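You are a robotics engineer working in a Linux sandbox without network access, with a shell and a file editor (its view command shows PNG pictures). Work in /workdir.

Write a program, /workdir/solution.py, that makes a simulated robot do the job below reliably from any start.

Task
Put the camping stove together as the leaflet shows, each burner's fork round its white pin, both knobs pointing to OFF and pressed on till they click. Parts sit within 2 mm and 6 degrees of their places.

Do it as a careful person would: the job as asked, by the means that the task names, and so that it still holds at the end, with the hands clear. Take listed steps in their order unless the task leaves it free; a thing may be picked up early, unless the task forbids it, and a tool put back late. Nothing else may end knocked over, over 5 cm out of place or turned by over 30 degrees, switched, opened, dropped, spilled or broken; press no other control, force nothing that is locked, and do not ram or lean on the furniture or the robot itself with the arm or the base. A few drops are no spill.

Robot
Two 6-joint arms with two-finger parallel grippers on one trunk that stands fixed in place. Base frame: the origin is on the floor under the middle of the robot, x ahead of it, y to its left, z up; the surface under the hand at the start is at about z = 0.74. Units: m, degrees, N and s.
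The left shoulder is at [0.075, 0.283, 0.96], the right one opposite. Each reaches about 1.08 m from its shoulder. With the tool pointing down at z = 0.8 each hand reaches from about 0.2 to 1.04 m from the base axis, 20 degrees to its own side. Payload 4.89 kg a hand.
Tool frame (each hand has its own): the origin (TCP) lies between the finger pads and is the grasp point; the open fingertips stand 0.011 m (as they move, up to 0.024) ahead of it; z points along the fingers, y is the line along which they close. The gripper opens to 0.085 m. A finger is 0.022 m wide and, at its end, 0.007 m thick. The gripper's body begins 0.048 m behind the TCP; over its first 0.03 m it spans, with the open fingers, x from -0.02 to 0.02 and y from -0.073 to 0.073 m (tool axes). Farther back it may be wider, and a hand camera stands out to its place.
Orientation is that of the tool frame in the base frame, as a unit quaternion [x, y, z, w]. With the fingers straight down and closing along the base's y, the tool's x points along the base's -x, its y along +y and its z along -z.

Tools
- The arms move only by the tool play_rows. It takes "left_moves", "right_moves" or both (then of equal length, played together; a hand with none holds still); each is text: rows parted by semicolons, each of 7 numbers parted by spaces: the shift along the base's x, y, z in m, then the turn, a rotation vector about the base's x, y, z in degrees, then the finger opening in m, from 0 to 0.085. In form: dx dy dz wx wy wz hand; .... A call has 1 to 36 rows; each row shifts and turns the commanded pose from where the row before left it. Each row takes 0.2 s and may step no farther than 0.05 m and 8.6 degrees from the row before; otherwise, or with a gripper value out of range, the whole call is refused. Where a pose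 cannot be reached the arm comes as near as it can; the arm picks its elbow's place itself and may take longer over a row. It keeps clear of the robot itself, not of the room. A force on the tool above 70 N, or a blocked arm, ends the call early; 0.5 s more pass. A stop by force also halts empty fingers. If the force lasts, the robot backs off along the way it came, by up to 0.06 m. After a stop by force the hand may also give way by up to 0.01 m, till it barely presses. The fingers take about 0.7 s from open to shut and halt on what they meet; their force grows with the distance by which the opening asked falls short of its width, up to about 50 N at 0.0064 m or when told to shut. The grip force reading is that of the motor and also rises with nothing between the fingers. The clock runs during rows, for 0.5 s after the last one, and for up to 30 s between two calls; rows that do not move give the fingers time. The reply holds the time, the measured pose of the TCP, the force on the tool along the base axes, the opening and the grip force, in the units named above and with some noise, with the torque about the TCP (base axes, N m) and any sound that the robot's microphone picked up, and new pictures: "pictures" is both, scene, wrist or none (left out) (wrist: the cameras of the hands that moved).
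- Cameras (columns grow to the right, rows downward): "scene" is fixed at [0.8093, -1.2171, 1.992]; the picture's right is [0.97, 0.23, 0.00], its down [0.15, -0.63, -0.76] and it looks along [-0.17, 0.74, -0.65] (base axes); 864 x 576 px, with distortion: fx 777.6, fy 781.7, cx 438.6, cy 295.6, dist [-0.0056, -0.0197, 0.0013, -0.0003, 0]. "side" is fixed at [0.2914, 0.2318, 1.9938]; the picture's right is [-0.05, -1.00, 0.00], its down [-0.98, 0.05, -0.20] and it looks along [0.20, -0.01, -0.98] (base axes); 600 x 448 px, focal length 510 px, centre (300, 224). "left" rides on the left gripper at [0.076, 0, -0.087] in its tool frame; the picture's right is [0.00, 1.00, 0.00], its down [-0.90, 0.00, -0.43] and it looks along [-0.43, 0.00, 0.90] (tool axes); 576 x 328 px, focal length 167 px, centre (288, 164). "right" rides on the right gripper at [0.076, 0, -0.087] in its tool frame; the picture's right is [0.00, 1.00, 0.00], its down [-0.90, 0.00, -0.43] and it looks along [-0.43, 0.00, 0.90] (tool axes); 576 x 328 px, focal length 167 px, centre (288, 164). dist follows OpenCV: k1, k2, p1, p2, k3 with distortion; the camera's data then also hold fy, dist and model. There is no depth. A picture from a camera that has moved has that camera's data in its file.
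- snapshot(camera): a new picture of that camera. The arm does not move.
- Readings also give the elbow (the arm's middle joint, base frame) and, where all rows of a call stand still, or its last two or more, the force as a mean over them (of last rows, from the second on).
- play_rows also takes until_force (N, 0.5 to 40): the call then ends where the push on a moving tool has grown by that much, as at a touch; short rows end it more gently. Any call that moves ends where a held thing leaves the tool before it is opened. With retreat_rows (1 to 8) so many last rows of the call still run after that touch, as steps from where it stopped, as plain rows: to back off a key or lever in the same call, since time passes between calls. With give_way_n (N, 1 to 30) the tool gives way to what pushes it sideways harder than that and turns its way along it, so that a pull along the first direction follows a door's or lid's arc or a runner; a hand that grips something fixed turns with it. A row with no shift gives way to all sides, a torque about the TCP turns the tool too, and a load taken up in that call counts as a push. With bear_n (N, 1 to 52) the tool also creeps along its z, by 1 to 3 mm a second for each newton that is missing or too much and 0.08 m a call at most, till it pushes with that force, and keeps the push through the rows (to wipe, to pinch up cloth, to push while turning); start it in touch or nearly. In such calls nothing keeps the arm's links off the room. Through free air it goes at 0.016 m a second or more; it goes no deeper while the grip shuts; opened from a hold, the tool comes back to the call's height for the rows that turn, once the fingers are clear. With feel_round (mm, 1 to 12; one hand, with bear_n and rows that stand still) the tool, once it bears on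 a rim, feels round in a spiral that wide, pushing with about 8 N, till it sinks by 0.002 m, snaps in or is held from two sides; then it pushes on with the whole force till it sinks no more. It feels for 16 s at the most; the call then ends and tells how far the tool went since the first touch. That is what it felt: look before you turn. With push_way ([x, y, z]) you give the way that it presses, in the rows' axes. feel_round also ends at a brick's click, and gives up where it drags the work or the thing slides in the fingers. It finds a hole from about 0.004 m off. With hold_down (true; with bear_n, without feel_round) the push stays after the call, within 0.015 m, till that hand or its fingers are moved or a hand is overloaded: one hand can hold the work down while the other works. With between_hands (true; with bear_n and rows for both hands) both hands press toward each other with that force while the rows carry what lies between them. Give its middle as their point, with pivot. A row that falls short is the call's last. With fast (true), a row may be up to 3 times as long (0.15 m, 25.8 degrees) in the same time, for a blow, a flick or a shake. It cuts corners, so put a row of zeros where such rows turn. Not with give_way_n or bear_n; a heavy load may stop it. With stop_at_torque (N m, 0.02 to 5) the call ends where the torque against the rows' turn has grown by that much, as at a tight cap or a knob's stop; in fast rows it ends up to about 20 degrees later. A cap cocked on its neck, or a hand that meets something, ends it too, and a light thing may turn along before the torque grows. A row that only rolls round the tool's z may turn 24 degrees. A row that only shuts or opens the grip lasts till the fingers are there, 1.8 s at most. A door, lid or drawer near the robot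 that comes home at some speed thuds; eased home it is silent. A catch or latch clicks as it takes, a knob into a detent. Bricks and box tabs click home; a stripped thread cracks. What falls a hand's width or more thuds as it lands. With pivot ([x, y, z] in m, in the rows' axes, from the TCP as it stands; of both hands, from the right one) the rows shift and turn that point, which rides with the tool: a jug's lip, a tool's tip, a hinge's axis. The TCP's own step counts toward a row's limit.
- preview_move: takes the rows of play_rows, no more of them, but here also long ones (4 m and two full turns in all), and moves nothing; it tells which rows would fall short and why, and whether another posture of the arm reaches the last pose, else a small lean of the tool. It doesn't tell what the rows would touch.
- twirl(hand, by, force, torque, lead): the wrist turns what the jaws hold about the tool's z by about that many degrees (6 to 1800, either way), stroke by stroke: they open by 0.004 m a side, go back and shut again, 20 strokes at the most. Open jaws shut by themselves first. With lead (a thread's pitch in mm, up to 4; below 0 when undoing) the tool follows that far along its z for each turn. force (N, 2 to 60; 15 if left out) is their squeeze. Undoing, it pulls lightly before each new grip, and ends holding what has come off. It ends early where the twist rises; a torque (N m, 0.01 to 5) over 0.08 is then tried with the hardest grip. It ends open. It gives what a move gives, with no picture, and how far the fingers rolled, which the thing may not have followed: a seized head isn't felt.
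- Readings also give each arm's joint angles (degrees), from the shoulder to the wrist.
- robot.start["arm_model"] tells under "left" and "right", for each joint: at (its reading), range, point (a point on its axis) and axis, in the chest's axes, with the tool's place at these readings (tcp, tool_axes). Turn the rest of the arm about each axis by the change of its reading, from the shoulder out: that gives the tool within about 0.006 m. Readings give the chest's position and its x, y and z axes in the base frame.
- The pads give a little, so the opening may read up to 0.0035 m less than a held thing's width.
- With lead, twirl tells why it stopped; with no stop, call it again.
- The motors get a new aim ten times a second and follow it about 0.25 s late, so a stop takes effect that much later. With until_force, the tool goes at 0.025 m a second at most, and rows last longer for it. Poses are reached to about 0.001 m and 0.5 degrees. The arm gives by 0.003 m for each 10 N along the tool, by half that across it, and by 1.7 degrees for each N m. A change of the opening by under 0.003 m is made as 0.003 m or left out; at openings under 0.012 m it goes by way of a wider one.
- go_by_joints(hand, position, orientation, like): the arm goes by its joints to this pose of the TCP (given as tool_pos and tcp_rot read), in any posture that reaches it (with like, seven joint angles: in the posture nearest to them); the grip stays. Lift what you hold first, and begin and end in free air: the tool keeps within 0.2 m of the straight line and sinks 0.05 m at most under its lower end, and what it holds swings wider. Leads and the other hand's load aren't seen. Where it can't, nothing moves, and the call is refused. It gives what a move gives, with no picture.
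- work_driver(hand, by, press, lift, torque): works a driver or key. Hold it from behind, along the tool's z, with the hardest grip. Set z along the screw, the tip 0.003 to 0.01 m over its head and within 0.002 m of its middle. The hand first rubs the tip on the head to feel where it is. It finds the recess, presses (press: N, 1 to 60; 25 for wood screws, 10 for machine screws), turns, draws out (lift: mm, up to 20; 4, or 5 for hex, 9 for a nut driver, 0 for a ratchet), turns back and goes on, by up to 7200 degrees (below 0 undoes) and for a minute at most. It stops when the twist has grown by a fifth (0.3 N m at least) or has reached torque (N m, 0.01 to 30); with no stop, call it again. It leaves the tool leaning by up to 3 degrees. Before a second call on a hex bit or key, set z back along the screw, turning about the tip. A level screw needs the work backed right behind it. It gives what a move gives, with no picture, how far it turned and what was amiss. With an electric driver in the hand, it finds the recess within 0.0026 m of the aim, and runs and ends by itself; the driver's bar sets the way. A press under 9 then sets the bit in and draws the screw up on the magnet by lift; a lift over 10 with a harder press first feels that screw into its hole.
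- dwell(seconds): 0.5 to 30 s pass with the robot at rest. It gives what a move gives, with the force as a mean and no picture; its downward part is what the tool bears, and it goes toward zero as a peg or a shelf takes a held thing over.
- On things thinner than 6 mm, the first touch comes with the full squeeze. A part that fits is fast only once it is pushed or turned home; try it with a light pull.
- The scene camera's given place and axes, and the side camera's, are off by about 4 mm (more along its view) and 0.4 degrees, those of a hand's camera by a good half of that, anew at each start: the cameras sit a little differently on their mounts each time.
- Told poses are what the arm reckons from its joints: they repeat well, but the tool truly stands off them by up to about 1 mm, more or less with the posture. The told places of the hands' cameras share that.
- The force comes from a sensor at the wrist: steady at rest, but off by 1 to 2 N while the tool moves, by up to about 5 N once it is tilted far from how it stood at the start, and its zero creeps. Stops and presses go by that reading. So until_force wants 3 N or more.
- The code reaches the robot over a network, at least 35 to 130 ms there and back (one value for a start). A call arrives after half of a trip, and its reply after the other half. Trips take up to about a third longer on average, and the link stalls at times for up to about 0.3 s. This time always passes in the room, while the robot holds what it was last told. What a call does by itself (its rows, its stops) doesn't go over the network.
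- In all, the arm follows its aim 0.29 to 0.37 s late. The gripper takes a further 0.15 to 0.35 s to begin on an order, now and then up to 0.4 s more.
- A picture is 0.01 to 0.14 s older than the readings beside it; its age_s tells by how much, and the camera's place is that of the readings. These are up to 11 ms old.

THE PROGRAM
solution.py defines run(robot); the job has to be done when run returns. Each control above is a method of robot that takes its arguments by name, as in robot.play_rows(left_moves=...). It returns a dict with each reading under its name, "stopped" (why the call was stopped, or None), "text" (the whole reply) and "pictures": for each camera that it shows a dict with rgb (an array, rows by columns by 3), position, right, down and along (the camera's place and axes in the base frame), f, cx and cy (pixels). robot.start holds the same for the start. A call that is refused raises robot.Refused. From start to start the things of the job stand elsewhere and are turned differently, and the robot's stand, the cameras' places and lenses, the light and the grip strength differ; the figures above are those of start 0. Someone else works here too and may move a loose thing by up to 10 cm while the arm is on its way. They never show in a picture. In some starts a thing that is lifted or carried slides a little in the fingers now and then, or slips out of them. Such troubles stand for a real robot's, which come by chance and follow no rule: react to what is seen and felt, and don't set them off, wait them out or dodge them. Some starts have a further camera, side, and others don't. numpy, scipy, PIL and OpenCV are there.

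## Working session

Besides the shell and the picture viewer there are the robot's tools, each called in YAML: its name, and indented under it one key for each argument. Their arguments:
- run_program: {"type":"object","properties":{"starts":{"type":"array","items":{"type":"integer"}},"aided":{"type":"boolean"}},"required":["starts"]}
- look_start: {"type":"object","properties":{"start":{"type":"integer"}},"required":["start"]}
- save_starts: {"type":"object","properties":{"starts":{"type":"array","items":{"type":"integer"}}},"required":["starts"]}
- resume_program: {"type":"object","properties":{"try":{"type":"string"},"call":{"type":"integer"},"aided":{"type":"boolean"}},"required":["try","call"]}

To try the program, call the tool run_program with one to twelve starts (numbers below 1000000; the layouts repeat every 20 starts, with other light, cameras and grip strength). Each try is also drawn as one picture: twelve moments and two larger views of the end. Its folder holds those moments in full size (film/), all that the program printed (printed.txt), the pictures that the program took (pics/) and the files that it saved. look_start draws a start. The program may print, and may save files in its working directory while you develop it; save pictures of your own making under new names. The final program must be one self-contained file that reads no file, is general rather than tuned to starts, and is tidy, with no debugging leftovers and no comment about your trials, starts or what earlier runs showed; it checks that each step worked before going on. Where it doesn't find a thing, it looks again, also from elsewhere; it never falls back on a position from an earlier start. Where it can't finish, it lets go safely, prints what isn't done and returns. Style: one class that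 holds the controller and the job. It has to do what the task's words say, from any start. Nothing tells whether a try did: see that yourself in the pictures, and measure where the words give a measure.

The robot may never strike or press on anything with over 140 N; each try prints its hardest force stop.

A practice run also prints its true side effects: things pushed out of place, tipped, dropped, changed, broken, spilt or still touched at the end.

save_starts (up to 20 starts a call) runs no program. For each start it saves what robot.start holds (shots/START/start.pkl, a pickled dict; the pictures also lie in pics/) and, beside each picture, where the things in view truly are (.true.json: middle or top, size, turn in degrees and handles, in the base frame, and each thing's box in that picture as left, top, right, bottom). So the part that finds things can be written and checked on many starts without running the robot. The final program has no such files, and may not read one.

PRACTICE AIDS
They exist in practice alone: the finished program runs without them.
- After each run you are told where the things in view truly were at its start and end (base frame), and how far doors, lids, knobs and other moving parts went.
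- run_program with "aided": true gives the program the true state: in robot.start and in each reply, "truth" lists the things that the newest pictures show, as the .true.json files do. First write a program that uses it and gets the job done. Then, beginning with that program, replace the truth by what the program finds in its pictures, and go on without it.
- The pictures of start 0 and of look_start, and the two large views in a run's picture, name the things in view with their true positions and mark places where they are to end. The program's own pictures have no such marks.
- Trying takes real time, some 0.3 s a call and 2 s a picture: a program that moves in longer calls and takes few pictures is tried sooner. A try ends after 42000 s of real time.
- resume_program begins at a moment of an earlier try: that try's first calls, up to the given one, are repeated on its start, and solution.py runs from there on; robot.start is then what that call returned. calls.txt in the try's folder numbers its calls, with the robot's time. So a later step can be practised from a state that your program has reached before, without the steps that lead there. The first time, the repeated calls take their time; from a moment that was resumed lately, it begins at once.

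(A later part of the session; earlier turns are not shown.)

```bash
cd /workdir; cat src/b_vision.py
```

```text
# ---------------------------------------------------------------- seeing

STANDING = spread(3, 3, 0.3, 0.1, 0.1, 5)
FALLEN = spread(4, 4, 4, 10, 10, 5)


def make_view(picture, tool, opening, fix, offset):
    """A hand camera's picture, ready for measuring.

    fix corrects the camera's told pose on the hand, offset the hand's in the room.
    """
    told = shift(*picture["position"] + offset)
    told[:3, :3] = Rotation.from_matrix(
        np.c_[picture["right"], picture["down"], picture["along"]]).as_matrix()
    rgb = cv2.GaussianBlur(picture["rgb"].astype(np.float32) + 1, (0, 0), 0.6)
    grey = rgb.mean(2)
    low, high = np.percentile(grey, (50, 90))
    image = rgb / np.median(rgb[(grey >= low) & (grey <= high)], axis=0)
    view = SimpleNamespace(
        image=image, field=edge_field(image), tints=tints(image), told=told, camera=told @ fix,
        tool=tool, focal=picture["f"], centre=np.array([picture["cx"], picture["cy"]]) - 0.5,
        clear=np.pad(np.ones(np.subtract(grey.shape, 2)), 1))
    return masked(view, carry(tool, hand_solids(opening)[[0, *range(3, 11)]]))


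def masked(view, solids):
    """The view without what the convex solids hide; clear is the distance to that in pixels."""
    free = (view.clear > 0).astype(np.uint8)
    for corners in solids:
        pixels = np.round(project(view, corners)).astype(np.int32)
        cv2.fillConvexPoly(free, cv2.convexHull(pixels), 0)
    return SimpleNamespace(**{**vars(view), "clear": cv2.distanceTransform(free, cv2.DIST_L2, 3)})


def tints(image):
    """How well each pixel shows each of the parts' colours, from 0 to 1."""
    red = np.clip(np.log(image[..., 0] / image[..., 1]) / 0.15 - 1.5, 0, 1)
    brass = np.clip(np.log(image[..., 1] / image[..., 2]) / 0.15 - 1.2, 0, 1) * (1 - red)
    black = np.clip((0.58 - image.mean(2)) / 0.16, 0, 1) * (1 - red - brass)
    return {"red": red, "brass": brass, "black": black, "steel": 1 - red - brass - 0.6 * black}


def edge_field(image, floor=0.014):
    """Edge strength from 0 to 1, with the doubled angle of the edge's normal."""
    dx = cv2.Sobel(image, cv2.CV_32F, 1, 0, scale=1 / 8)
    dy = cv2.Sobel(image, cv2.CV_32F, 0, 1, scale=1 / 8)
    xx, yy, xy = ((a * b).mean(2) for a, b in ((dx, dx), (dy, dy), (dx, dy)))
    power = xx + yy + floor ** 2
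    return np.dstack([(xx - yy) / power, 2 * xy / power])


def project(view, points):
    local = (points - view.camera[:3, 3]) @ view.camera[:3, :3]
    return view.centre + view.focal * local[..., :2] / np.maximum(local[..., 2:], 0.005)


def sample(image, pixels):
    flat = np.clip(pixels, -9, 9999).reshape(-1, 2).astype(np.float32)
    rows = np.resize(flat, (len(flat) // 1024 + 1, 1024, 2)) if len(flat) else flat[None]
    if not len(flat):
        return np.zeros(pixels.shape[:-1] + image.shape[2:])
    values = cv2.remap(image, rows, None, cv2.INTER_LINEAR)
    return values.reshape(-1, *image.shape[2:])[:len(flat)].reshape(
        pixels.shape[:-1] + image.shape[2:])


def outline(view, pose, points, tangents):
    """Pixels of edge samples and the edges' normals in the picture."""
    pixels = project(view, carry(pose, points))
    along = project(view, carry(pose, points + 0.1 * MM * tangents)) - pixels
    along /= np.linalg.norm(along, axis=-1, keepdims=True) + 1e-12
    return pixels, along[..., ::-1] * (1, -1)


def in_sight(view, points, bodies, margin=1.5):
    """Which points are in the picture, not behind the fingers and not behind the bodies."""
    seen = sample(view.clear, project(view, points)) > margin
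    lengths = np.r_[np.arange(1.2, 12, 0.6), np.arange(12, 90, 1.5)] * MM
    for shape, pose in bodies:
        start = carry(inverse(pose), points)
        ray = carry(inverse(pose), view.camera[:3, 3]) - start
        ray /= np.linalg.norm(ray, axis=1, keepdims=True)
        near = np.flatnonzero(seen & (np.linalg.norm(np.cross(start, ray), axis=1) < 0.1))
        rays = start[near, None] + lengths[:, None] * ray[near, None]
        seen[near] = ~inside(shape, rays).any(1)
    return seen


def edges_in_sight(view, shape, pose, covers=()):
    """Which edge samples show in the picture; of a black part only its outline does."""
    seen = in_sight(view, carry(pose, shape.points), [(shape, pose), *covers])
    if shape.colour == "black":
        ray = shape.points - carry(inverse(pose), view.camera[:3, 3])
        ray /= np.linalg.norm(ray, axis=1, keepdims=True)
        beyond = shape.points[:, None] + np.arange(1.5, 9)[:, None] * MM * ray[:, None]
        seen &= ~inside(shape, beyond).any(1)
    return seen


def agreement(field, pixels, normals):
    doubled = np.stack([normals[..., 0] ** 2 - normals[..., 1] ** 2,
                        2 * normals[..., 0] * normals[..., 1]], -1)
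    return (sample(field, pixels) * doubled).sum(-1)


def evenly(chosen, most):
    index = np.flatnonzero(chosen)
    return index[np.linspace(0, len(index) - 1, min(len(index), most)).astype(int)]


def search(view, shape, pose, grid, frame=None, chosen=None, covers=(), keep=1):
    """The poses on a grid of steps (axis: values, about frame) that agree best with the edges."""
    frame = pose if frame is None else frame
    if chosen is None:
        chosen = edges_in_sight(view, shape, pose, covers)
    index = evenly(chosen, 320)
    if not len(index):
        return [pose]
    steps = np.array(list(itertools.product(*(grid.get(axis, [0.0]) for axis in range(6)))))
    poses = frame @ nudge(steps) @ inverse(frame) @ pose
    field = view.field * (view.clear[..., None] > 1.5)
    scores = np.concatenate([
        agreement(field, *outline(view, poses[i:i + 500], shape.points[index],
                                  shape.tangents[index])).mean(1)
        for i in range(0, len(poses), 500)])
    cells = np.array(np.unravel_index(np.arange(len(steps)),
                                      [len(grid.get(axis, [0])) for axis in range(6)])).T
    best = []
    for _ in range(keep):
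        top = scores.argmax()
        best.append(poses[top])
        scores[abs(cells - cells[top]).max(1) <= 1] = -1
    return best


def find_edges(view, pixels, normals, stroke, reach):
    """Offset along each normal to the edge or stroke that is there, and its strength."""
    offsets = np.arange(-reach - 1.75, reach + 1.76, 0.25)
    profile = sample(view.image, pixels[:, None] + offsets[:, None] * normals[:, None])
    grey = profile.mean(2)
    contrast = np.where(stroke[:, None], (grey[:, 12:] + grey[:, :-12]) / 2 - grey[:, 6:-6],
                        np.sqrt(((profile[:, 9:-3] - profile[:, 3:-9]) ** 2).mean(2)))
    before, here, after = contrast[:, :-2], contrast[:, 1:-1], contrast[:, 2:]
    offsets = offsets[7:-7]
    merit = here * ((here >= before) & (here > after)) * np.exp(-0.7 * (offsets / reach) ** 2)
    pick = np.arange(len(pixels)), merit.argmax(1)
    bend = np.minimum(before[pick] - 2 * here[pick] + after[pick], -1e-9)
    fraction = np.clip(0.5 * (before[pick] - after[pick]) / bend, -0.5, 0.5)
    strength = np.where(merit[pick] > 0, here[pick], 0)
    return offsets[pick[1]] + 0.25 * fraction, strength ** 2 / (strength ** 2 + 0.035 ** 2)


def misfit(view, shape, seen, poses, reach):
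    """Offsets to the picture's edges, their strengths, and how the further poses change them."""
    pixels, normals = outline(view, poses[0], shape.points[seen], shape.tangents[seen])
    offsets, strength = find_edges(view, pixels, normals, shape.stroke[seen], reach)
    changes = ((project(view, carry(poses[1:], shape.points[seen])) - pixels) * normals).sum(2).T
    support = np.maximum(agreement(view.field, pixels, normals), 0)
    return offsets, strength, changes, np.where(shape.stroke[seen], strength, support)


def fit(views, shape, pose, doubt, frame=None, covers=(), chosen=True, reaches=(3, 2, 1.5, 1.5)):
    """Draws a pose onto the pictures' edges; doubt is the spread of the given pose, about frame.

    Returns the pose, the share of its edges that are in sight, the share of these that were
    found (match), and the weight matrix of the measurement.
    """
    frame = pose if frame is None else frame
    hold = inverse(frame) @ pose
    step = np.zeros(6)
    for round_, reach in enumerate(reaches):
        if round_ % 2 == 0:
            seen = np.array([chosen & edges_in_sight(view, shape, pose, covers) for view in views])
            if seen.sum() < 12:
                return SimpleNamespace(pose=pose, match=0.0, share=0.0, weight=np.zeros((6, 6)))
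        poses = frame @ nudge(step + 1e-5 * np.eye(7, 6, -1)) @ hold
        offsets, strength, changes, support = map(np.concatenate, zip(*(
            misfit(view, shape, mask, poses, reach) for view, mask in zip(views, seen)
            if mask.any())))
        slope, change = changes / 1e-5, np.zeros(6)
        for scale in (reach / 2, reach / 3, reach / 4, reach / 4):
            weights = strength / (1 + ((offsets - slope @ change) / scale) ** 2) / 0.8 ** 2
            weight = slope.T @ (weights[:, None] * slope)
            change = np.linalg.solve(weight + np.diag(doubt ** -2.0),
                                     slope.T @ (weights * offsets) - step / doubt ** 2)
        step = step + change
        pose = frame @ nudge(step) @ hold
    match = np.mean(support * np.exp(-0.5 * ((offsets - slope @ change) / 0.7) ** 2))
    return SimpleNamespace(pose=pose, match=match, share=seen.mean(), weight=weight)


def from_above(view, z, centre, span, cell=2 * MM):
    """The picture laid out on the level plane at z."""
    xs, ys = (np.arange(middle - span, middle + span, cell) for middle in centre[:2])
    pixels = project(view, np.dstack([*np.meshgrid(xs, ys), np.full((len(ys), len(xs)), z)]))
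    field = edge_field(sample(view.image, pixels)) * (sample(view.clear, pixels) > 2)[..., None]
    return SimpleNamespace(xs=xs, ys=ys, z=z, cell=cell, pixels=pixels,
                           field=cv2.GaussianBlur(field.astype(np.float32), (0, 0), 0.7))


def correlate(layer, points, values, cell):
    """For each cell of the layer, the mean of value times layer at the points round that cell."""
    cells = np.round(points[:, :2] / cell).astype(int)
    half = abs(cells).max()
    kernel = np.zeros((2 * half + 1, 2 * half + 1), np.float32)
    np.add.at(kernel, (cells[:, 1] + half, cells[:, 0] + half), values / len(points))
    return cv2.filter2D(layer.astype(np.float32), -1, kernel, borderType=cv2.BORDER_CONSTANT)


def sweep(plane, shape, foot_z, yaws=(0,), bonus=0, count=3):
    """Upright poses, best first, whose edges near the plane show best in it."""
    flat = (abs(shape.points[:, 2] + foot_z - plane.z) < 4.5 * MM) & ~shape.stroke & ~shape.key
    found = []
    for yaw in yaws:
        pose = turn("z", yaw)
        angle = 2 * np.arctan2(*carry(pose, shape.tangents[flat])[:, 1::-1].T)
        score = bonus - sum(
            correlate(plane.field[..., channel], carry(pose, shape.points[flat]), wave, plane.cell)
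            for channel, wave in enumerate((np.cos(angle), np.sin(angle))))
        for _ in range(count):
            row, column = np.unravel_index(score.argmax(), score.shape)
            found.append((score[row, column],
                          shift(plane.xs[column], plane.ys[row], foot_z) @ pose))
            cv2.circle(score, (int(column), int(row)), int(0.015 / plane.cell), -1.0, -1)
    return [pose for _, pose in sorted(found, key=lambda entry: -entry[0])[:count]]


def sighting(views, shape, seen, covers=()):
    """A fit, scored from 0 to 1 by its edges and its colour."""
    skin = carry(seen.pose, shape.skin)
    tint = np.concatenate([
        sample(view.tints[shape.colour], project(view, skin[in_sight(view, skin, covers)]))
        for view in views])
    factors = 1.5 * tint.sum() / max(len(tint), 1), seen.share / 0.25
    return SimpleNamespace(shape=shape, pose=seen.pose,
                           score=seen.match * np.minimum(factors, 1).prod())


def measure(views, shape, pose, doubt, covers=()):
    """The sighting of a part near the given pose, whatever its turn about its own axis."""
    view = views[0]
    if shape.period:
        turns = np.arange(0, shape.period, 1.2 * MM / shape.radius / DEG) * DEG
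        pose = fit(views, shape, pose, doubt * (1, 1, 1, 1, 1, 0.02), chosen=~shape.key,
                   covers=covers, reaches=(2, 1.5)).pose
        pose = search(view, shape, pose, {5: turns}, chosen=shape.key)[0]
    if shape is KNOB:
        ends = carry(pose, [[(x * MM, 0, 27 * MM) for x in (side * 4, side * 6, side * 8)]
                            for side in (1, -1)])
        pointer, tail = sample(view.image, project(view, ends))[..., 1].mean(1)
        pose = pose if pointer > tail else pose @ turn("z", 180)
    return sighting(views, shape, fit(views, shape, pose, doubt, covers=covers), covers)


def measure_upright(view, shape, pose):
    """The sighting of a part that stands on the light table near the given pose."""
    steps = np.arange(-12, 13, 1.5) * MM
    pose = search(view, shape, pose, {0: steps, 1: steps},
                  chosen=~shape.key & edges_in_sight(view, shape, pose))[0]
    seen = measure([view], shape, pose, STANDING)
    ground = carry(seen.pose, circle(shape.radius / MM + 8, 0)[:, :3] * MM)
    dark = sample(view.tints["black"], project(view, ground[in_sight(view, ground, [])]))
    seen.score *= min(1.5 * (1 - dark.sum() / max(len(dark), 1)), 1)
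    return seen


def hints(view, shapes, foot_z, centre, span, count=3):
    """Shapes and upright poses within span of a centre where such a part may be."""
    plane = from_above(view, foot_z + 14 * MM, centre, span)
    layers = {colour: sample(tint, plane.pixels) for colour, tint in view.tints.items()}
    return [(shape, pose) for shape in shapes for pose in sweep(
        plane, shape, foot_z, count=count,
        bonus=0.5 * correlate(layers[shape.colour], shape.skin, 1, plane.cell))]


def attitudes(shape):
    """Ways in which a fallen part may lie, evenly spread, as poses about its middle."""
    count = int(4 * np.pi / min(8 * MM / shape.radius, 0.3) ** 2)
    tilts = np.arccos(np.linspace(1, -1, count)) / DEG
    return [turn("z", 137.5 * index) @ turn("y", tilt) @ shift(0, 0, -shape.height / 2)
            for index, tilt in enumerate(tilts) if tilt <= shape.most_tilt]


def rummage(views, shape, spot, covers=()):
    """Sightings, best first, of a part that lies in any attitude near a spot on its ground."""
    steps = np.arange(-21, 22, 3) * MM
    offsets = np.array(list(itertools.product(steps, steps, steps)))
    centre = shift(*spot) @ shift(0, 0, shape.height / 2 + 18 * MM)
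    fields = [cv2.GaussianBlur(view.field * (view.clear[..., None] > 1.5), (0, 0), 0.8)
              for view in views]
    guesses = []
    for pose in centre @ attitudes(shape):
        score = np.zeros(len(offsets))
        for view, field in zip(views, fields):
            index = evenly(~shape.key & edges_in_sight(view, shape, pose), 40)
            if len(index):
                normals = outline(view, pose, shape.points[index], shape.tangents[index])[1]
                edges, skin = (project(view, carry(pose, points) + offsets[:, None])
                               for points in (shape.points[index], shape.skin[::4]))
                score += (agreement(field, edges, normals).mean(1)
                          + 0.3 * sample(view.tints[shape.colour], skin).mean(1))
        score[carry(pose, shape.hull)[:, 2].min() + offsets[:, 2] < spot[2] - 4 * MM] = 0
        guesses.append((score.max(), shift(*offsets[score.argmax()]) @ pose))
    guesses = sorted(guesses, key=lambda guess: -guess[0])[:10]
    return sorted((measure(views, shape, pose, FALLEN, covers) for _, pose in guesses),
                  key=lambda seen: -seen.score)


def distinct(sightings):
    """The fair sightings, best first, without those that overlap a better one."""
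    best = []
    for seen in sorted(sightings, key=lambda seen: -seen.score):
        if seen.score > 0.3 and all(
                apart(seen.pose, other.pose) > 0.8 * (seen.shape.radius + other.shape.radius)
                for other in best):
            best.append(seen)
    return best


def in_hand(view, shape, held):
    """The fit of a held part, which may have slid between the pads; poses in the tool frame."""
    pads = view.tool @ shift(0, 0, 0.015)
    doubt = spread(2, 0.4, 1.5, 3 if shape.kind == "drip ring" else 0.5, 3, 1.5)
    steps = np.arange(-8, 9, 2) * MM
    starts = [view.tool @ held, *search(view, shape, view.tool @ held, {
        0: steps, 2: steps, 4: np.arange(-18, 19, 3) * DEG}, frame=pads, keep=2)]
    slid = max((fit([view], shape, pose, doubt, frame=pads) for pose in starts),
               key=lambda seen: seen.match)
    still = fit([view], shape, view.tool @ held, spread(0.6, 0.7, 0.3, 0.15, 0.3, 0.3), frame=pads)
    best = slid if slid.match > still.match + 0.1 else still
    return SimpleNamespace(pose=inverse(view.tool) @ best.pose, match=best.match,
                           slid=best is slid)


def hand_eye(sightings, stove):
    """The camera's correction and the stove's pose that best explain fits from several views."""
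    noise = np.diag(spread(0.3, 0.3, 0.3, 0.08, 0.08, 0.08) ** 2)
    roots = [np.linalg.cholesky(inverse(inverse(seen.weight + np.eye(6)) + noise)).T
             for _, seen in sightings]

    def errors(guess):
        fix, pose = nudge(guess[:6]), stove @ nudge(guess[6:])
        return np.concatenate([guess[:6] / spread(4, 4, 4, 0.4, 0.4, 0.4)] + [
            root @ step_of(inverse(seen.pose) @ view.camera @ inverse(view.told @ fix) @ pose)
            for root, (view, seen) in zip(roots, sightings)])

    best = least_squares(errors, np.zeros(12), loss="soft_l1", x_scale=MM).x
    return nudge(best[:6]), stove @ nudge(best[6:])
```

```bash
cd /workdir; cat src/c_plan.py
```

```text
# ---------------------------------------------------------------- grasps and room

def grasps(shape):
    """Ways to hold a part: the tool's pose in the part's frame, the way in, and the openings."""
    radius = shape.radius / MM
    # Each hold: the fingertips' frame, the width between the pads, the opening to come with.
    if shape.kind == "drip ring":
        holds = [(shift(0, side * (radius - 0.8) * MM, 15 * MM) @ turn("x", -21 * side)
                  @ shift(0, 0, -9.5 * MM), 3.5, 14, 0) for side in (-1, 1)]
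    elif shape.kind == "burner base":
        holds = [(shift(0, 0, 7 * MM) @ turn("z", 180 + angle), 2 * radius, 2 * radius + 12,
                  abs(angle) / 150) for angle in (0, -20, 20, -40, 40, -140, 140, -160, 160, 180)]
    elif shape.kind == "pan support":
        holds = [(shift(47 * MM, 0, 38 * MM) @ turn("z", angle), 4.7, 18, angle / 90)
                 for angle in (0, 180)]
    elif shape.kind == "gas knob":
        holds = [(shift(0, 0, 16.5 * MM) @ turn("z", angle), 8.8, 22, 0) for angle in (0, 180)]
    else:
        holds = [(shift(0, 0, 3 * MM), 2 * radius, 2 * radius + 12, 0)]
    return [SimpleNamespace(
        tool=tips @ shift(0, 0, 9 * MM * abs(np.sin(lean * DEG))) @ turn("y", lean) @ POINT_DOWN
        @ shift(0, 0, -tip_length(width * MM)),
        way=tips[:3, 2], width=width * MM, opening=opening * MM, cost=cost + abs(lean) / 12)
        for tips, width, opening, cost in holds for lean in (0, -10, 10, -20, 20)]


def alike(shape, pose):
    """The poses in which a part lies just as it does in this one."""
    return np.array([pose @ turn("z", angle) for angle in range(0, 360, shape.period or 15)])


def hand_points(opening):
    """Points on the edges of the hand's pieces, in the tool frame."""
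    share = np.linspace(0, 1, 4)[:, None]
    edges = [(a, a ^ bit) for a in range(8) for bit in (1, 2, 4) if a < a ^ bit]
    points = [piece[a] + share * (piece[b] - piece[a])
              for piece in hand_solids(opening) for a, b in edges]
    return np.unique(np.round(np.vstack(points), 4), axis=0)


MARGINS = np.array([2, 6, 10, 16]) * MM
MAP_CORNER, MAP_CELL, MAP_SIZE = np.array([0.0, -0.9]), 2 * MM, (700, 900)


def relief(stove, bodies):
    """Maps of the highest thing near each spot, one for each of the margins."""
    heights = np.zeros(MAP_SIZE, np.float32)
    body = np.round((carry(stove, STOVE_BODY)[:, :2] - MAP_CORNER) / MAP_CELL).astype(np.int32)
    cv2.fillConvexPoly(heights, cv2.convexHull(body[:, ::-1]), float(stove[2, 3]))
    for shape, pose in [(STOVE, stove), *bodies]:
        points = carry(pose, shape.hull)
        np.maximum.at(heights, map_cells(points), points[:, 2])
    return [cv2.dilate(heights, cv2.getStructuringElement(
        cv2.MORPH_ELLIPSE, (2 * round(margin / MAP_CELL) + 1,) * 2)) for margin in MARGINS]


def map_cells(points):
    cells = np.round((points[..., :2] - MAP_CORNER) / MAP_CELL).astype(int)
    return tuple(np.moveaxis(np.clip(cells, 0, np.subtract(MAP_SIZE, 1)), -1, 0))


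def crowding(maps, stove, points):
    """Cost of each set of points for coming near to things, or to where the leaflet may lean."""
    cells = map_cells(points)
    cost = sum(weight * (points[..., 2] < heights[cells] + margin / 3).any(-1)
               for weight, heights, margin in zip((30, 4, 1.5, 0.5), maps, MARGINS))
    x, y, z = np.moveaxis(carry(inverse(stove), points), -1, 0)
    depth = np.minimum(x - 0.105 - 0.7 * (z + PLATE_HEIGHT), np.minimum(0.36 - abs(y), 0.22 - z))
    return cost + np.maximum(depth.max(-1), 0) / 0.01


def posture(base, tools):
    """How far the wrist is from the arm's base axis, and where the arm's plane heads."""
    wrist = tools[..., :2, 3] - 0.242 * tools[..., :2, 2] - base[:2]
    distance = np.linalg.norm(wrist, axis=-1)
    offset = np.sign(base[1]) * np.arcsin(0.134 / np.maximum(distance, 0.14))
    return distance, (np.arctan2(wrist[..., 1], wrist[..., 0]) + offset) / DEG


def wrist_roll(base, tools):
    """The tool's turn about the vertical, counted on within the range of the last joint."""
    heading = posture(base, tools)[1]
    return heading + wrap(yaw_of(tools @ POINT_DOWN) - heading)


def strain(base, tools):
    """Cost of tool poses for being near to the arm's limits or having the camera face back."""
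    distance, heading = posture(base, tools)
    yaw = wrist_roll(base, tools)
    other_shoulder = posture(base * (1, -0.82, 1) + (0.11, 0, 0), tools)[0]
    return (np.maximum(0.34 - distance, 0) ** 2 / 0.03 ** 2
            + np.maximum(0.3 - other_shoulder, 0) ** 2 / 0.03 ** 2
            + np.maximum(distance - 0.83, 0) ** 2 / 0.03 ** 2 + (distance - 0.55) ** 2 / 0.5 ** 2
            + np.maximum(abs(yaw - heading) - 150, 0) ** 2 / 10 ** 2 + (yaw / 110) ** 2)


def glide(base, start, goal, stride, swing):
    """Tool poses from start to goal, one a row, that keep the wrist off the arm's base."""
    yaws = wrist_roll(base, np.array([start, goal]))
    leans = [turn("z", -yaw)[:3, :3] @ pose[:3, :3] for yaw, pose in zip(yaws, (start, goal))]
    tip = Rotation.from_matrix(leans[1] @ leans[0].T).as_rotvec()
    way = goal[:3, 3] - start[:3, 3]
    degrees = abs(yaws[1] - yaws[0]) + np.linalg.norm(tip) / DEG
    count = int(max(np.linalg.norm(way) / stride, degrees / swing)) + 1
    nearest = np.minimum(posture(base, np.array([start, goal]))[0], 0.34)
    poses = []
    for share in np.arange(1, count + 1) / count:
        pose = turn("z", yaws[0] + share * (yaws[1] - yaws[0])) @ nudge([0, 0, 0, *share * tip])
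        pose[:3, :3] = pose[:3, :3] @ leans[0]
        pose[:3, 3] = start[:3, 3] + share * way
        outward = pose[:2, 3] - 0.242 * pose[:2, 2] - base[:2]
        lack = nearest[0] + share * (nearest[1] - nearest[0]) - np.linalg.norm(outward)
        pose[:2, 3] += max(lack, 0) * outward / np.linalg.norm(outward)
        poses.append(pose)
    return poses


def path(base, waypoints, stride=0.04, swing=8, pause=1):
    """Tool poses, one a row, through the waypoints, with a pause at each."""
    poses = [waypoints[0]]
    for goal in waypoints[1:]:
        poses += glide(base, poses[-1], goal, stride, swing) + [goal] * pause
    return poses


def rows_of(poses, opening):
    """The rows that lead through the poses, from the first one on."""
    rows = []
    for before, after in zip(poses, poses[1:]):
        swing = Rotation.from_matrix(after[:3, :3] @ before[:3, :3].T).as_rotvec(degrees=True)
        rows.append(" ".join(f"{value:.6f}" for value in (
            *(after[:3, 3] - before[:3, 3]), *swing, opening)))
    return rows


def raised(pose, z):
    return shift(0, 0, z - pose[2, 3]) @ pose


def within_reach(base, tool):
    """The tool pose, shifted along the arm if the wrist would be too near or too far."""
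    wrist = tool[:2, 3] - 0.242 * tool[:2, 2] - base[:2]
    distance = np.linalg.norm(wrist)
    return shift(*wrist * (np.clip(distance, 0.35, 0.85) / distance - 1)) @ tool


def free_table(stove, pose):
    """Whether a part could lie there: neither under the stove nor where the leaflet stands."""
    x, y = (inverse(stove) @ pose)[:2, 3]
    return -0.4 < x < 0.34 and abs(y) < 0.7 and (x < -0.135 or abs(y) > 0.205)
```

```bash
cd /workdir; cat src/d_job.py
```

```text
# ---------------------------------------------------------------- the job

WIDE = 0.085
HOVER = {"drip ring": 40, "burner base": 18, "flame ring": 13, "burner top": 12,
         "pan support": 12, "gas knob": 20}


class StoveAssembly:
    """Moves the two arms, keeps track of what lies where, and fits the parts in order."""

    def __init__(self, robot):
        self.robot = robot
        self.reading = robot.start
        self.base = {hand: np.array(robot.start["arm_model"][hand]["point"][0])
                     + robot.start["chest position"] for hand in HANDS}
        self.opening = dict.fromkeys(HANDS, WIDE)
        self.fix = dict.fromkeys(HANDS, np.eye(4))
        self.offset = dict.fromkeys(HANDS, np.zeros(3))
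        self.stove = None
        self.table = TABLE_Z
        self.loose = []
        self.seated = {}
        self.heard = ""

    # ------------------------------------------------------------ moving

    def tool(self, hand):
        pose = shift(*self.reading[hand + "_tool_pos"] + self.offset[hand])
        pose[:3, :3] = Rotation.from_quat(self.reading[hand + "_tcp_rot"]).as_matrix()
        return pose

    def gap(self, hand):
        return max(self.reading[hand + "_opening"], 0)

    def move(self, hand, *goals, opening=None, stride=0.04, wait=0, pictures="none", **guards):
        """Plays the way through the goals; tells whether it ran to its end."""
        if opening is not None:
            self.opening[hand] = opening
        poses = path(self.base[hand], [self.tool(hand), *goals], stride)
        rows = rows_of(poses + poses[-1:] * wait, self.opening[hand])
        for first in range(0, len(rows), 36):
            self.reading = self.robot.play_rows(
                **{hand + "_moves": ";".join(rows[first:first + 36])}, **guards,
                pictures=pictures if first + 36 >= len(rows) else "none")
            self.heard += str(self.reading.get("heard") or "")
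            if self.reading["stopped"]:
                return False
        return True

    def align(self, hand, goal):
        """Moves to the goal, and again while the joints' friction leaves the tool off it."""
        for _ in range(3):
            if not self.move(hand, goal, until_force=10) or apart(self.tool(hand), goal) < 0.5 * MM:
                break

    def look(self, hand, *goals, opening=None):
        """Moves through the goals and takes a picture with that hand's camera."""
        self.move(hand, *goals, opening=opening, wait=1, pictures="wrist")
        picture = (self.reading.get("pictures") or {}).get(hand)
        if picture is None:
            picture = self.robot.snapshot(camera=hand)["pictures"][hand]
        return self.view(hand, picture)

    def view(self, hand, picture):
        return make_view(picture, self.tool(hand), self.gap(hand), self.fix[hand],
                         self.offset[hand])

    def route(self, hand, goal, start=None, load=None, without=None):
        """Waypoints to the goal: over all known things, and in front of the leaflet."""
        start = self.tool(hand) if start is None else start
        corners = [start, goal]
        for pose in (start, goal) if apart(start, goal) > 0.06 else ():
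            behind = (inverse(self.stove) @ pose)[0, 3] - 0.03
            if behind > 0.03:
                corners.insert(-1, shift(*-behind * self.stove[:3, 0]) @ pose)
        points = hand_points(WIDE) if load is None else np.vstack([hand_points(0.06), load])
        level = np.array(path(self.base[hand], [raised(pose, 0) for pose in corners], 0.01))
        points = carry(level, points)
        heights = relief(self.stove, self.bodies(without))[-1][map_cells(points)]
        sag = 0 if load is None else 0.13 * np.linalg.norm(load[:, :2], axis=1).max()
        z = (np.maximum(heights, self.table) - points[..., 2]).max() + 0.014 + sag
        z = max(z + 0.02, self.table + 0.11) if load is None else z
        return [raised(pose, max(z, pose[2, 3])) for pose in corners] + [goal]

    def reachable(self, hand, goals):
        poses = path(self.base[hand], [self.tool(hand), *goals], 0.25, 50, pause=0)
        rows = ";".join(rows_of(poses, self.opening[hand]))
        try:
            return "fall short" not in self.robot.preview_move(**{hand + "_moves": rows})["text"]
        except self.robot.Refused:
            return False

    def park(self, hand):
        x, y, _ = self.base[hand]
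        goal = shift(x + 0.33, y + 0.22 * np.sign(y), self.table + 0.36) @ POINT_DOWN
        if np.linalg.norm(self.tool(hand)[:3, 3] - goal[:3, 3]) > 0.03:
            self.move(hand, *self.route(hand, goal))

    def make_room(self, hand):
        self.park(HANDS[1 - HANDS.index(hand)])

    # ------------------------------------------------------------ finding

    def on_stove(self):
        return ([(MOUNTS[size], self.stove @ shift(0, y * MM, 0)) for size, y in BURNER_Y.items()]
                + [(shape, self.stove @ pose) for shape, pose in self.seated.values()])

    def bodies(self, without=None):
        """Shape and pose of all that stands on the stove or lies on the table."""
        return self.on_stove() + [(seen.shape, seen.pose) for seen in self.loose
                                  if seen is not without]

    def spot_stove(self, view):
        """The best fit of the stove anywhere in the picture."""
        plate = self.table + PLATE_HEIGHT
        plane = from_above(view, plate + 3 * MM, view.camera[:3, 3] + (0.15, 0, 0), 0.55, 3 * MM)
        guesses = sweep(plane, STOVE, plate, range(-180, 180, 3), count=2)
        guesses += [pose @ shift(-0.042) @ turn("z", 180) for pose in guesses]
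        return max((self.close_in(view, pose) for pose in guesses), key=lambda seen: seen.match)

    def close_in(self, view, pose):
        """The fit of the stove from a pose that may be a centimetre off."""
        steps = np.arange(-10, 11, 2.5) * MM
        pose = search(view, STOVE, pose, {0: steps, 1: steps, 2: steps[1::3],
                                          5: np.arange(-1.5, 2, 1.5) * DEG})[0]
        return fit(view, STOVE, pose, spread(5, 5, 5, 1, 1, 2))

    def find_stove(self):
        pictures = self.robot.start["pictures"]
        views = itertools.chain(
            (self.view(hand, pictures[hand]) for hand in HANDS if hand in pictures),
            (self.look(hand, raised(self.tool(hand), z), shift(x, y, z) @ POINT_DOWN, opening=WIDE)
             for x in (0.5, 0.7, 0.4) for z in (self.table + 0.32,)
             for hand, y in (("left", 0.2), ("right", -0.25), ("left", 0.5), ("right", 0.0))))
        for view in views:
            seen = self.spot_stove(view)
            if seen.match > 0.28 and seen.share > 0.4:
                self.stove = upright(seen.pose)
                return
        raise RuntimeError("the stove was not found")

    def calibrate(self, hand):
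        """Learns where the hand's camera truly sits, from views of the bare stove."""
        self.make_room(hand)
        known = self.stove
        spot = self.stove @ shift(-0.04, 0.03 * np.sign(self.base[hand][1]), 0.1)
        sightings = []
        for yaw, lean in ((0, 0), (0, 25), (75, 10), (0, -25), (-75, 10), (30, -15), (-30, 20)):
            pose = shift(*spot[:3, 3]) @ turn("z", yaw) @ turn("y", lean) @ POINT_DOWN
            view = self.look(hand, *self.route(hand, within_reach(self.base[hand], pose)),
                             opening=WIDE)
            seen = self.close_in(view, self.stove) if sightings else self.spot_stove(view)
            if seen.match > 0.35:
                sightings.append((view, seen))
                self.fix[hand], stove = hand_eye(sightings, upright(seen.pose))
                self.stove = upright(stove)
            if len(sightings) == 5:
                break
        if len(sightings) < 3:
            raise RuntimeError(f"the {hand} camera does not make out the stove")
        if hand != HANDS[0]:
            self.offset[hand] = known[:3, 3] - self.stove[:3, 3]
            self.stove = known
        self.table = self.stove[2, 3] - PLATE_HEIGHT

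    def follow_stove(self, view, covers=()):
        """Measures the stove anew; it may have been shifted."""
        covers = [*self.on_stove(), *covers]
        seen = fit(view, STOVE, self.stove, spread(3, 3, 0.7, 0.05, 0.05, 1), covers=covers)
        if seen.match < 0.25:
            seen = max(seen, self.spot_stove(view), key=lambda seen: seen.match)
        if seen.match > 0.25:
            self.stove = upright(seen.pose)

    def scan(self, view, centre, span):
        """Renews what is known of the loose parts within span of a centre."""
        view = masked(view, [carry(self.stove, STOVE_BODY)])
        wanted = [shape for shape in SHAPES if any(
            shape is other and name not in self.seated for name, other, _ in STEPS)]
        sightings = [seen for seen in recognise(view, wanted, self.table, centre, span)
                     if free_table(self.stove, seen.pose)]
        for seen in self.loose:
            in_view = (abs(seen.pose[:2, 3] - centre[:2]).max() < span - seen.shape.radius
                       and in_sight(view, carry(seen.pose, seen.shape.points), []).mean() > 0.8)
            sightings.append(measure_upright(view, seen.shape, seen.pose) if in_view else seen)
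        self.loose = distinct(sightings)

    def look_at(self, spot, hands=HANDS, distance=0.2, turned=0):
        """A picture of a spot, by the hand and from the side that suit best."""
        tools = np.array([shift(*spot) @ turn("z", yaw + turned) @ turn("y", lean) @ POINT_DOWN
                          @ shift(-0.045, 0, -distance)
                          for yaw in (0, -30, 30) for lean in (10, 0, 20, -10, -25)])
        crowded = crowding(relief(self.stove, self.bodies()), self.stove,
                           carry(tools, hand_points(WIDE)))
        costs = np.array([crowded + strain(self.base[hand], tools) for hand in hands])
        best, pick = np.unravel_index((costs + 0.02 * np.arange(len(tools))).argmin(), costs.shape)
        hand = hands[best]
        self.make_room(hand)
        goal = within_reach(self.base[hand], tools[pick])
        return self.look(hand, *self.route(hand, goal), opening=WIDE)

    def survey(self, hand, turned=0):
        """Looks over the table on one hand's side of the stove."""
        side = np.sign(self.base[hand][1])
        for x, y in ((-0.21, 0.1), (-0.17, 0.38), (0.06, 0.42)):
            spot = carry(self.stove, (x, side * y, -PLATE_HEIGHT))
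            self.scan(self.look_at(spot, (hand,), turned=turned), spot, 0.26)

    def choose(self, shape, seat):
        """The sighting to take for a seat: the surest one, or of twins the nearer one."""
        count = sum(other is shape and name not in self.seated for name, other, _ in STEPS)
        best = [seen for seen in self.loose if seen.shape is shape][:count]
        return min(best, key=lambda seen: apart(seen.pose, self.stove @ seat), default=None)

    # ------------------------------------------------------------ handling

    def plan(self, seen, seat):
        """Hand, grasp and the two tool poses that take a part to its seat most safely."""
        maps = relief(self.stove, self.bodies(without=seen))
        lying, seats = alike(seen.shape, seen.pose), alike(seen.shape, seat)
        plans = []
        for grasp in grasps(seen.shape):
            points = hand_points(grasp.opening)
            ends = lying @ grasp.tool, self.stove @ seats @ grasp.tool
            crowded = [crowding(maps, self.stove, carry(tools, points)) for tools in ends]
            for hand in HANDS:
                take, put = (cost + strain(self.base[hand], tools)
                             for cost, tools in zip(crowded, ends))
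                plans += [SimpleNamespace(
                    cost=grasp.cost + take[i] + put.min(), hand=hand, grasp=grasp,
                    take=ends[0][i], seat=seats[put.argmin()]) for i in take.argsort()[:3]]
        for plan in sorted(plans, key=lambda plan: plan.cost)[:25]:
            self.make_room(plan.hand)
            put = self.stove @ plan.seat @ plan.grasp.tool
            if self.reachable(plan.hand, self.route(plan.hand, plan.take)
                              + self.route(plan.hand, put, start=plan.take)):
                return plan
        return None

    def holds(self, plan):
        return abs(self.gap(plan.hand) - plan.grasp.width) < min(3 * MM, 0.6 * plan.grasp.width)

    def approach(self, shape, seat):
        """Brings a hand over the part, planning anew until it is seen to lie as planned."""
        for _ in range(5):
            seen = self.choose(shape, seat)
            plan = seen and self.plan(seen, seat)
            if not plan:
                return None, None
            spot = seen.pose[:3, 3]
            self.scan(self.look_at(spot, (plan.hand,), 0.1 + shape.height), spot, 0.2)
            for now in self.loose:
                if now.shape is shape and agree(shape, now.pose, seen.pose, 8 * MM, 12):
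                    plan.take = planar(shape, seen.pose, now.pose) @ plan.take
                    return now, plan
        return None, None

    def pick(self, seen, plan):
        """Takes the part and lifts it clear; returns its pose in the tool frame, or None."""
        hand, grasp, shape = plan.hand, plan.grasp, seen.shape
        hover = shift(*0.035 * grasp.way) @ plan.take
        view = self.look(hand, *self.route(hand, hover), opening=grasp.opening)
        steps = np.arange(-4.5, 5, 1.5) * MM
        now = measure_upright(view, shape, search(view, shape, seen.pose, {0: steps, 1: steps})[0])
        if now.score < 0.3 or not agree(shape, now.pose, seen.pose, 8 * MM, 12):
            return None
        take = planar(shape, seen.pose, now.pose) @ plan.take
        self.move(hand, shift(*0.028 * grasp.way) @ take)
        self.move(hand, take, stride=0.006, until_force=8)
        if np.linalg.norm(self.tool(hand)[:3, 3] - take[:3, 3]) > 2.5 * MM:
            self.move(hand, shift(*0.035 * grasp.way) @ take)
            return None
        self.move(hand, opening=0, wait=2)
        if not self.holds(plan):
            self.let_go(plan)
            return None
        self.loose = [other for other in self.loose if other is not seen]
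        held = inverse(self.tool(hand)) @ take @ inverse(grasp.tool)
        held[1, 3] = inverse(grasp.tool)[1, 3]
        self.move(hand, shift(0, 0, 0.015) @ self.tool(hand))
        return held if self.holds(plan) else None

    def let_go(self, plan):
        self.move(plan.hand, opening=plan.grasp.opening, wait=2)
        return self.look(plan.hand, shift(*0.04 * plan.grasp.way) @ self.tool(plan.hand))

    def place(self, shape, plan, held):
        """Carries the part to its seat and sets it in; tells whether it went all the way down."""
        hand = plan.hand
        above = shift(0, 0, HOVER[shape.kind] * MM)
        way = self.route(hand, shift(0, 0, 0.008) @ above @ self.stove @ plan.seat @ inverse(held),
                         load=carry(held, shape.hull))
        for attempt in range(5):
            view = self.look(hand, *way)
            if not self.holds(plan):
                return False
            now = in_hand(view, shape, held)
            held = now.pose if now.slid else held
            self.follow_stove(view, [(shape, view.tool @ now.pose)])
            goal = self.stove @ plan.seat @ inverse(now.pose)
            way = [above @ goal]
            if apart(view.tool, goal) > 2.5 * MM:
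                continue
            self.align(hand, shift(0, 0, -3 * MM) @ above @ goal)
            if self.set_down(hand, goal, shape) and self.holds(plan):
                return True
            way.insert(0, raised(self.tool(hand), way[0][2, 3]))
        return False

    def set_down(self, hand, goal, shape):
        """Lowers the held part into its seat, lightly at first; knobs are pressed till they click."""
        self.heard = ""
        for force in (5, 12, 20) if shape is KNOB else (5, 10):
            self.move(hand, raised(self.tool(hand), goal[2, 3] - 4 * MM), stride=0.004,
                      until_force=force)
            short = self.tool(hand)[2, 3] - goal[2, 3]
            if short < (5 if shape is KNOB else 2) * MM:
                return self.press(hand) if shape is KNOB else True
        return False

    def press(self, hand):
        for force in (30, 52, 52, None):
            clicked = "snap" in self.heard or "click" in self.heard
            if clicked or not force:
                return clicked
            self.move(hand, wait=8, bear_n=force, push_way=[0, 0, -1])

    def put_back(self, seen, plan):
        """Sets the held part down where it was taken."""
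        hand = plan.hand
        load = carry(inverse(plan.grasp.tool), seen.shape.hull)
        self.move(hand, *self.route(hand, shift(0, 0, 0.02) @ plan.take, load=load))
        self.move(hand, shift(0, 0, -3 * MM) @ plan.take, stride=0.005, until_force=5)
        self.loose.append(seen)

    def inspect(self, view, shape, seat):
        """The part's pose in the stove's frame if it is seen to sit right, else None."""
        self.follow_stove(view, [(shape, self.stove @ seat)])
        seen = fit(view, shape, self.stove @ seat, spread(1, 1, 2, 2, 2, 3), covers=self.on_stove())
        pose = inverse(self.stove) @ seen.pose
        sits = (seen.match > 0.3 and agree(shape, pose, seat, 2 * MM, 5) and tilt_of(pose) < 4
                and abs(pose[2, 3] - seat[2, 3]) < 2.5 * MM)
        return pose if sits else None

    def install(self, name, shape, seat):
        for attempt in range(6):
            seen, plan = self.approach(shape, seat)
            if plan is None:
                for hand in HANDS:
                    self.survey(hand, turned=(0, 40, -40)[attempt % 3])
                continue
            held = self.pick(seen, plan)
            if held is None:
                continue
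            placed = self.place(shape, plan, held)
            if not placed and self.holds(plan):
                self.put_back(seen, plan)
            view = self.let_go(plan)
            if placed:
                self.inspect(view, shape, plan.seat)
                self.seated[name] = shape, plan.seat
                return
        raise RuntimeError(f"the {name} could not be fitted")

    def run(self):
        try:
            self.find_stove()
            for hand in HANDS:
                self.calibrate(hand)
                self.survey(hand)
            for step in STEPS:
                self.install(*step)
        except RuntimeError as trouble:
            print("Stopped:", trouble)
        for hand in HANDS:
            self.park(hand)
        missing = [name for name, _, _ in STEPS if name not in self.seated]
        print("Not done: " + ", ".join(missing) if missing else "The stove is assembled.")


def run(robot):
    StoveAssembly(robot).run()
```

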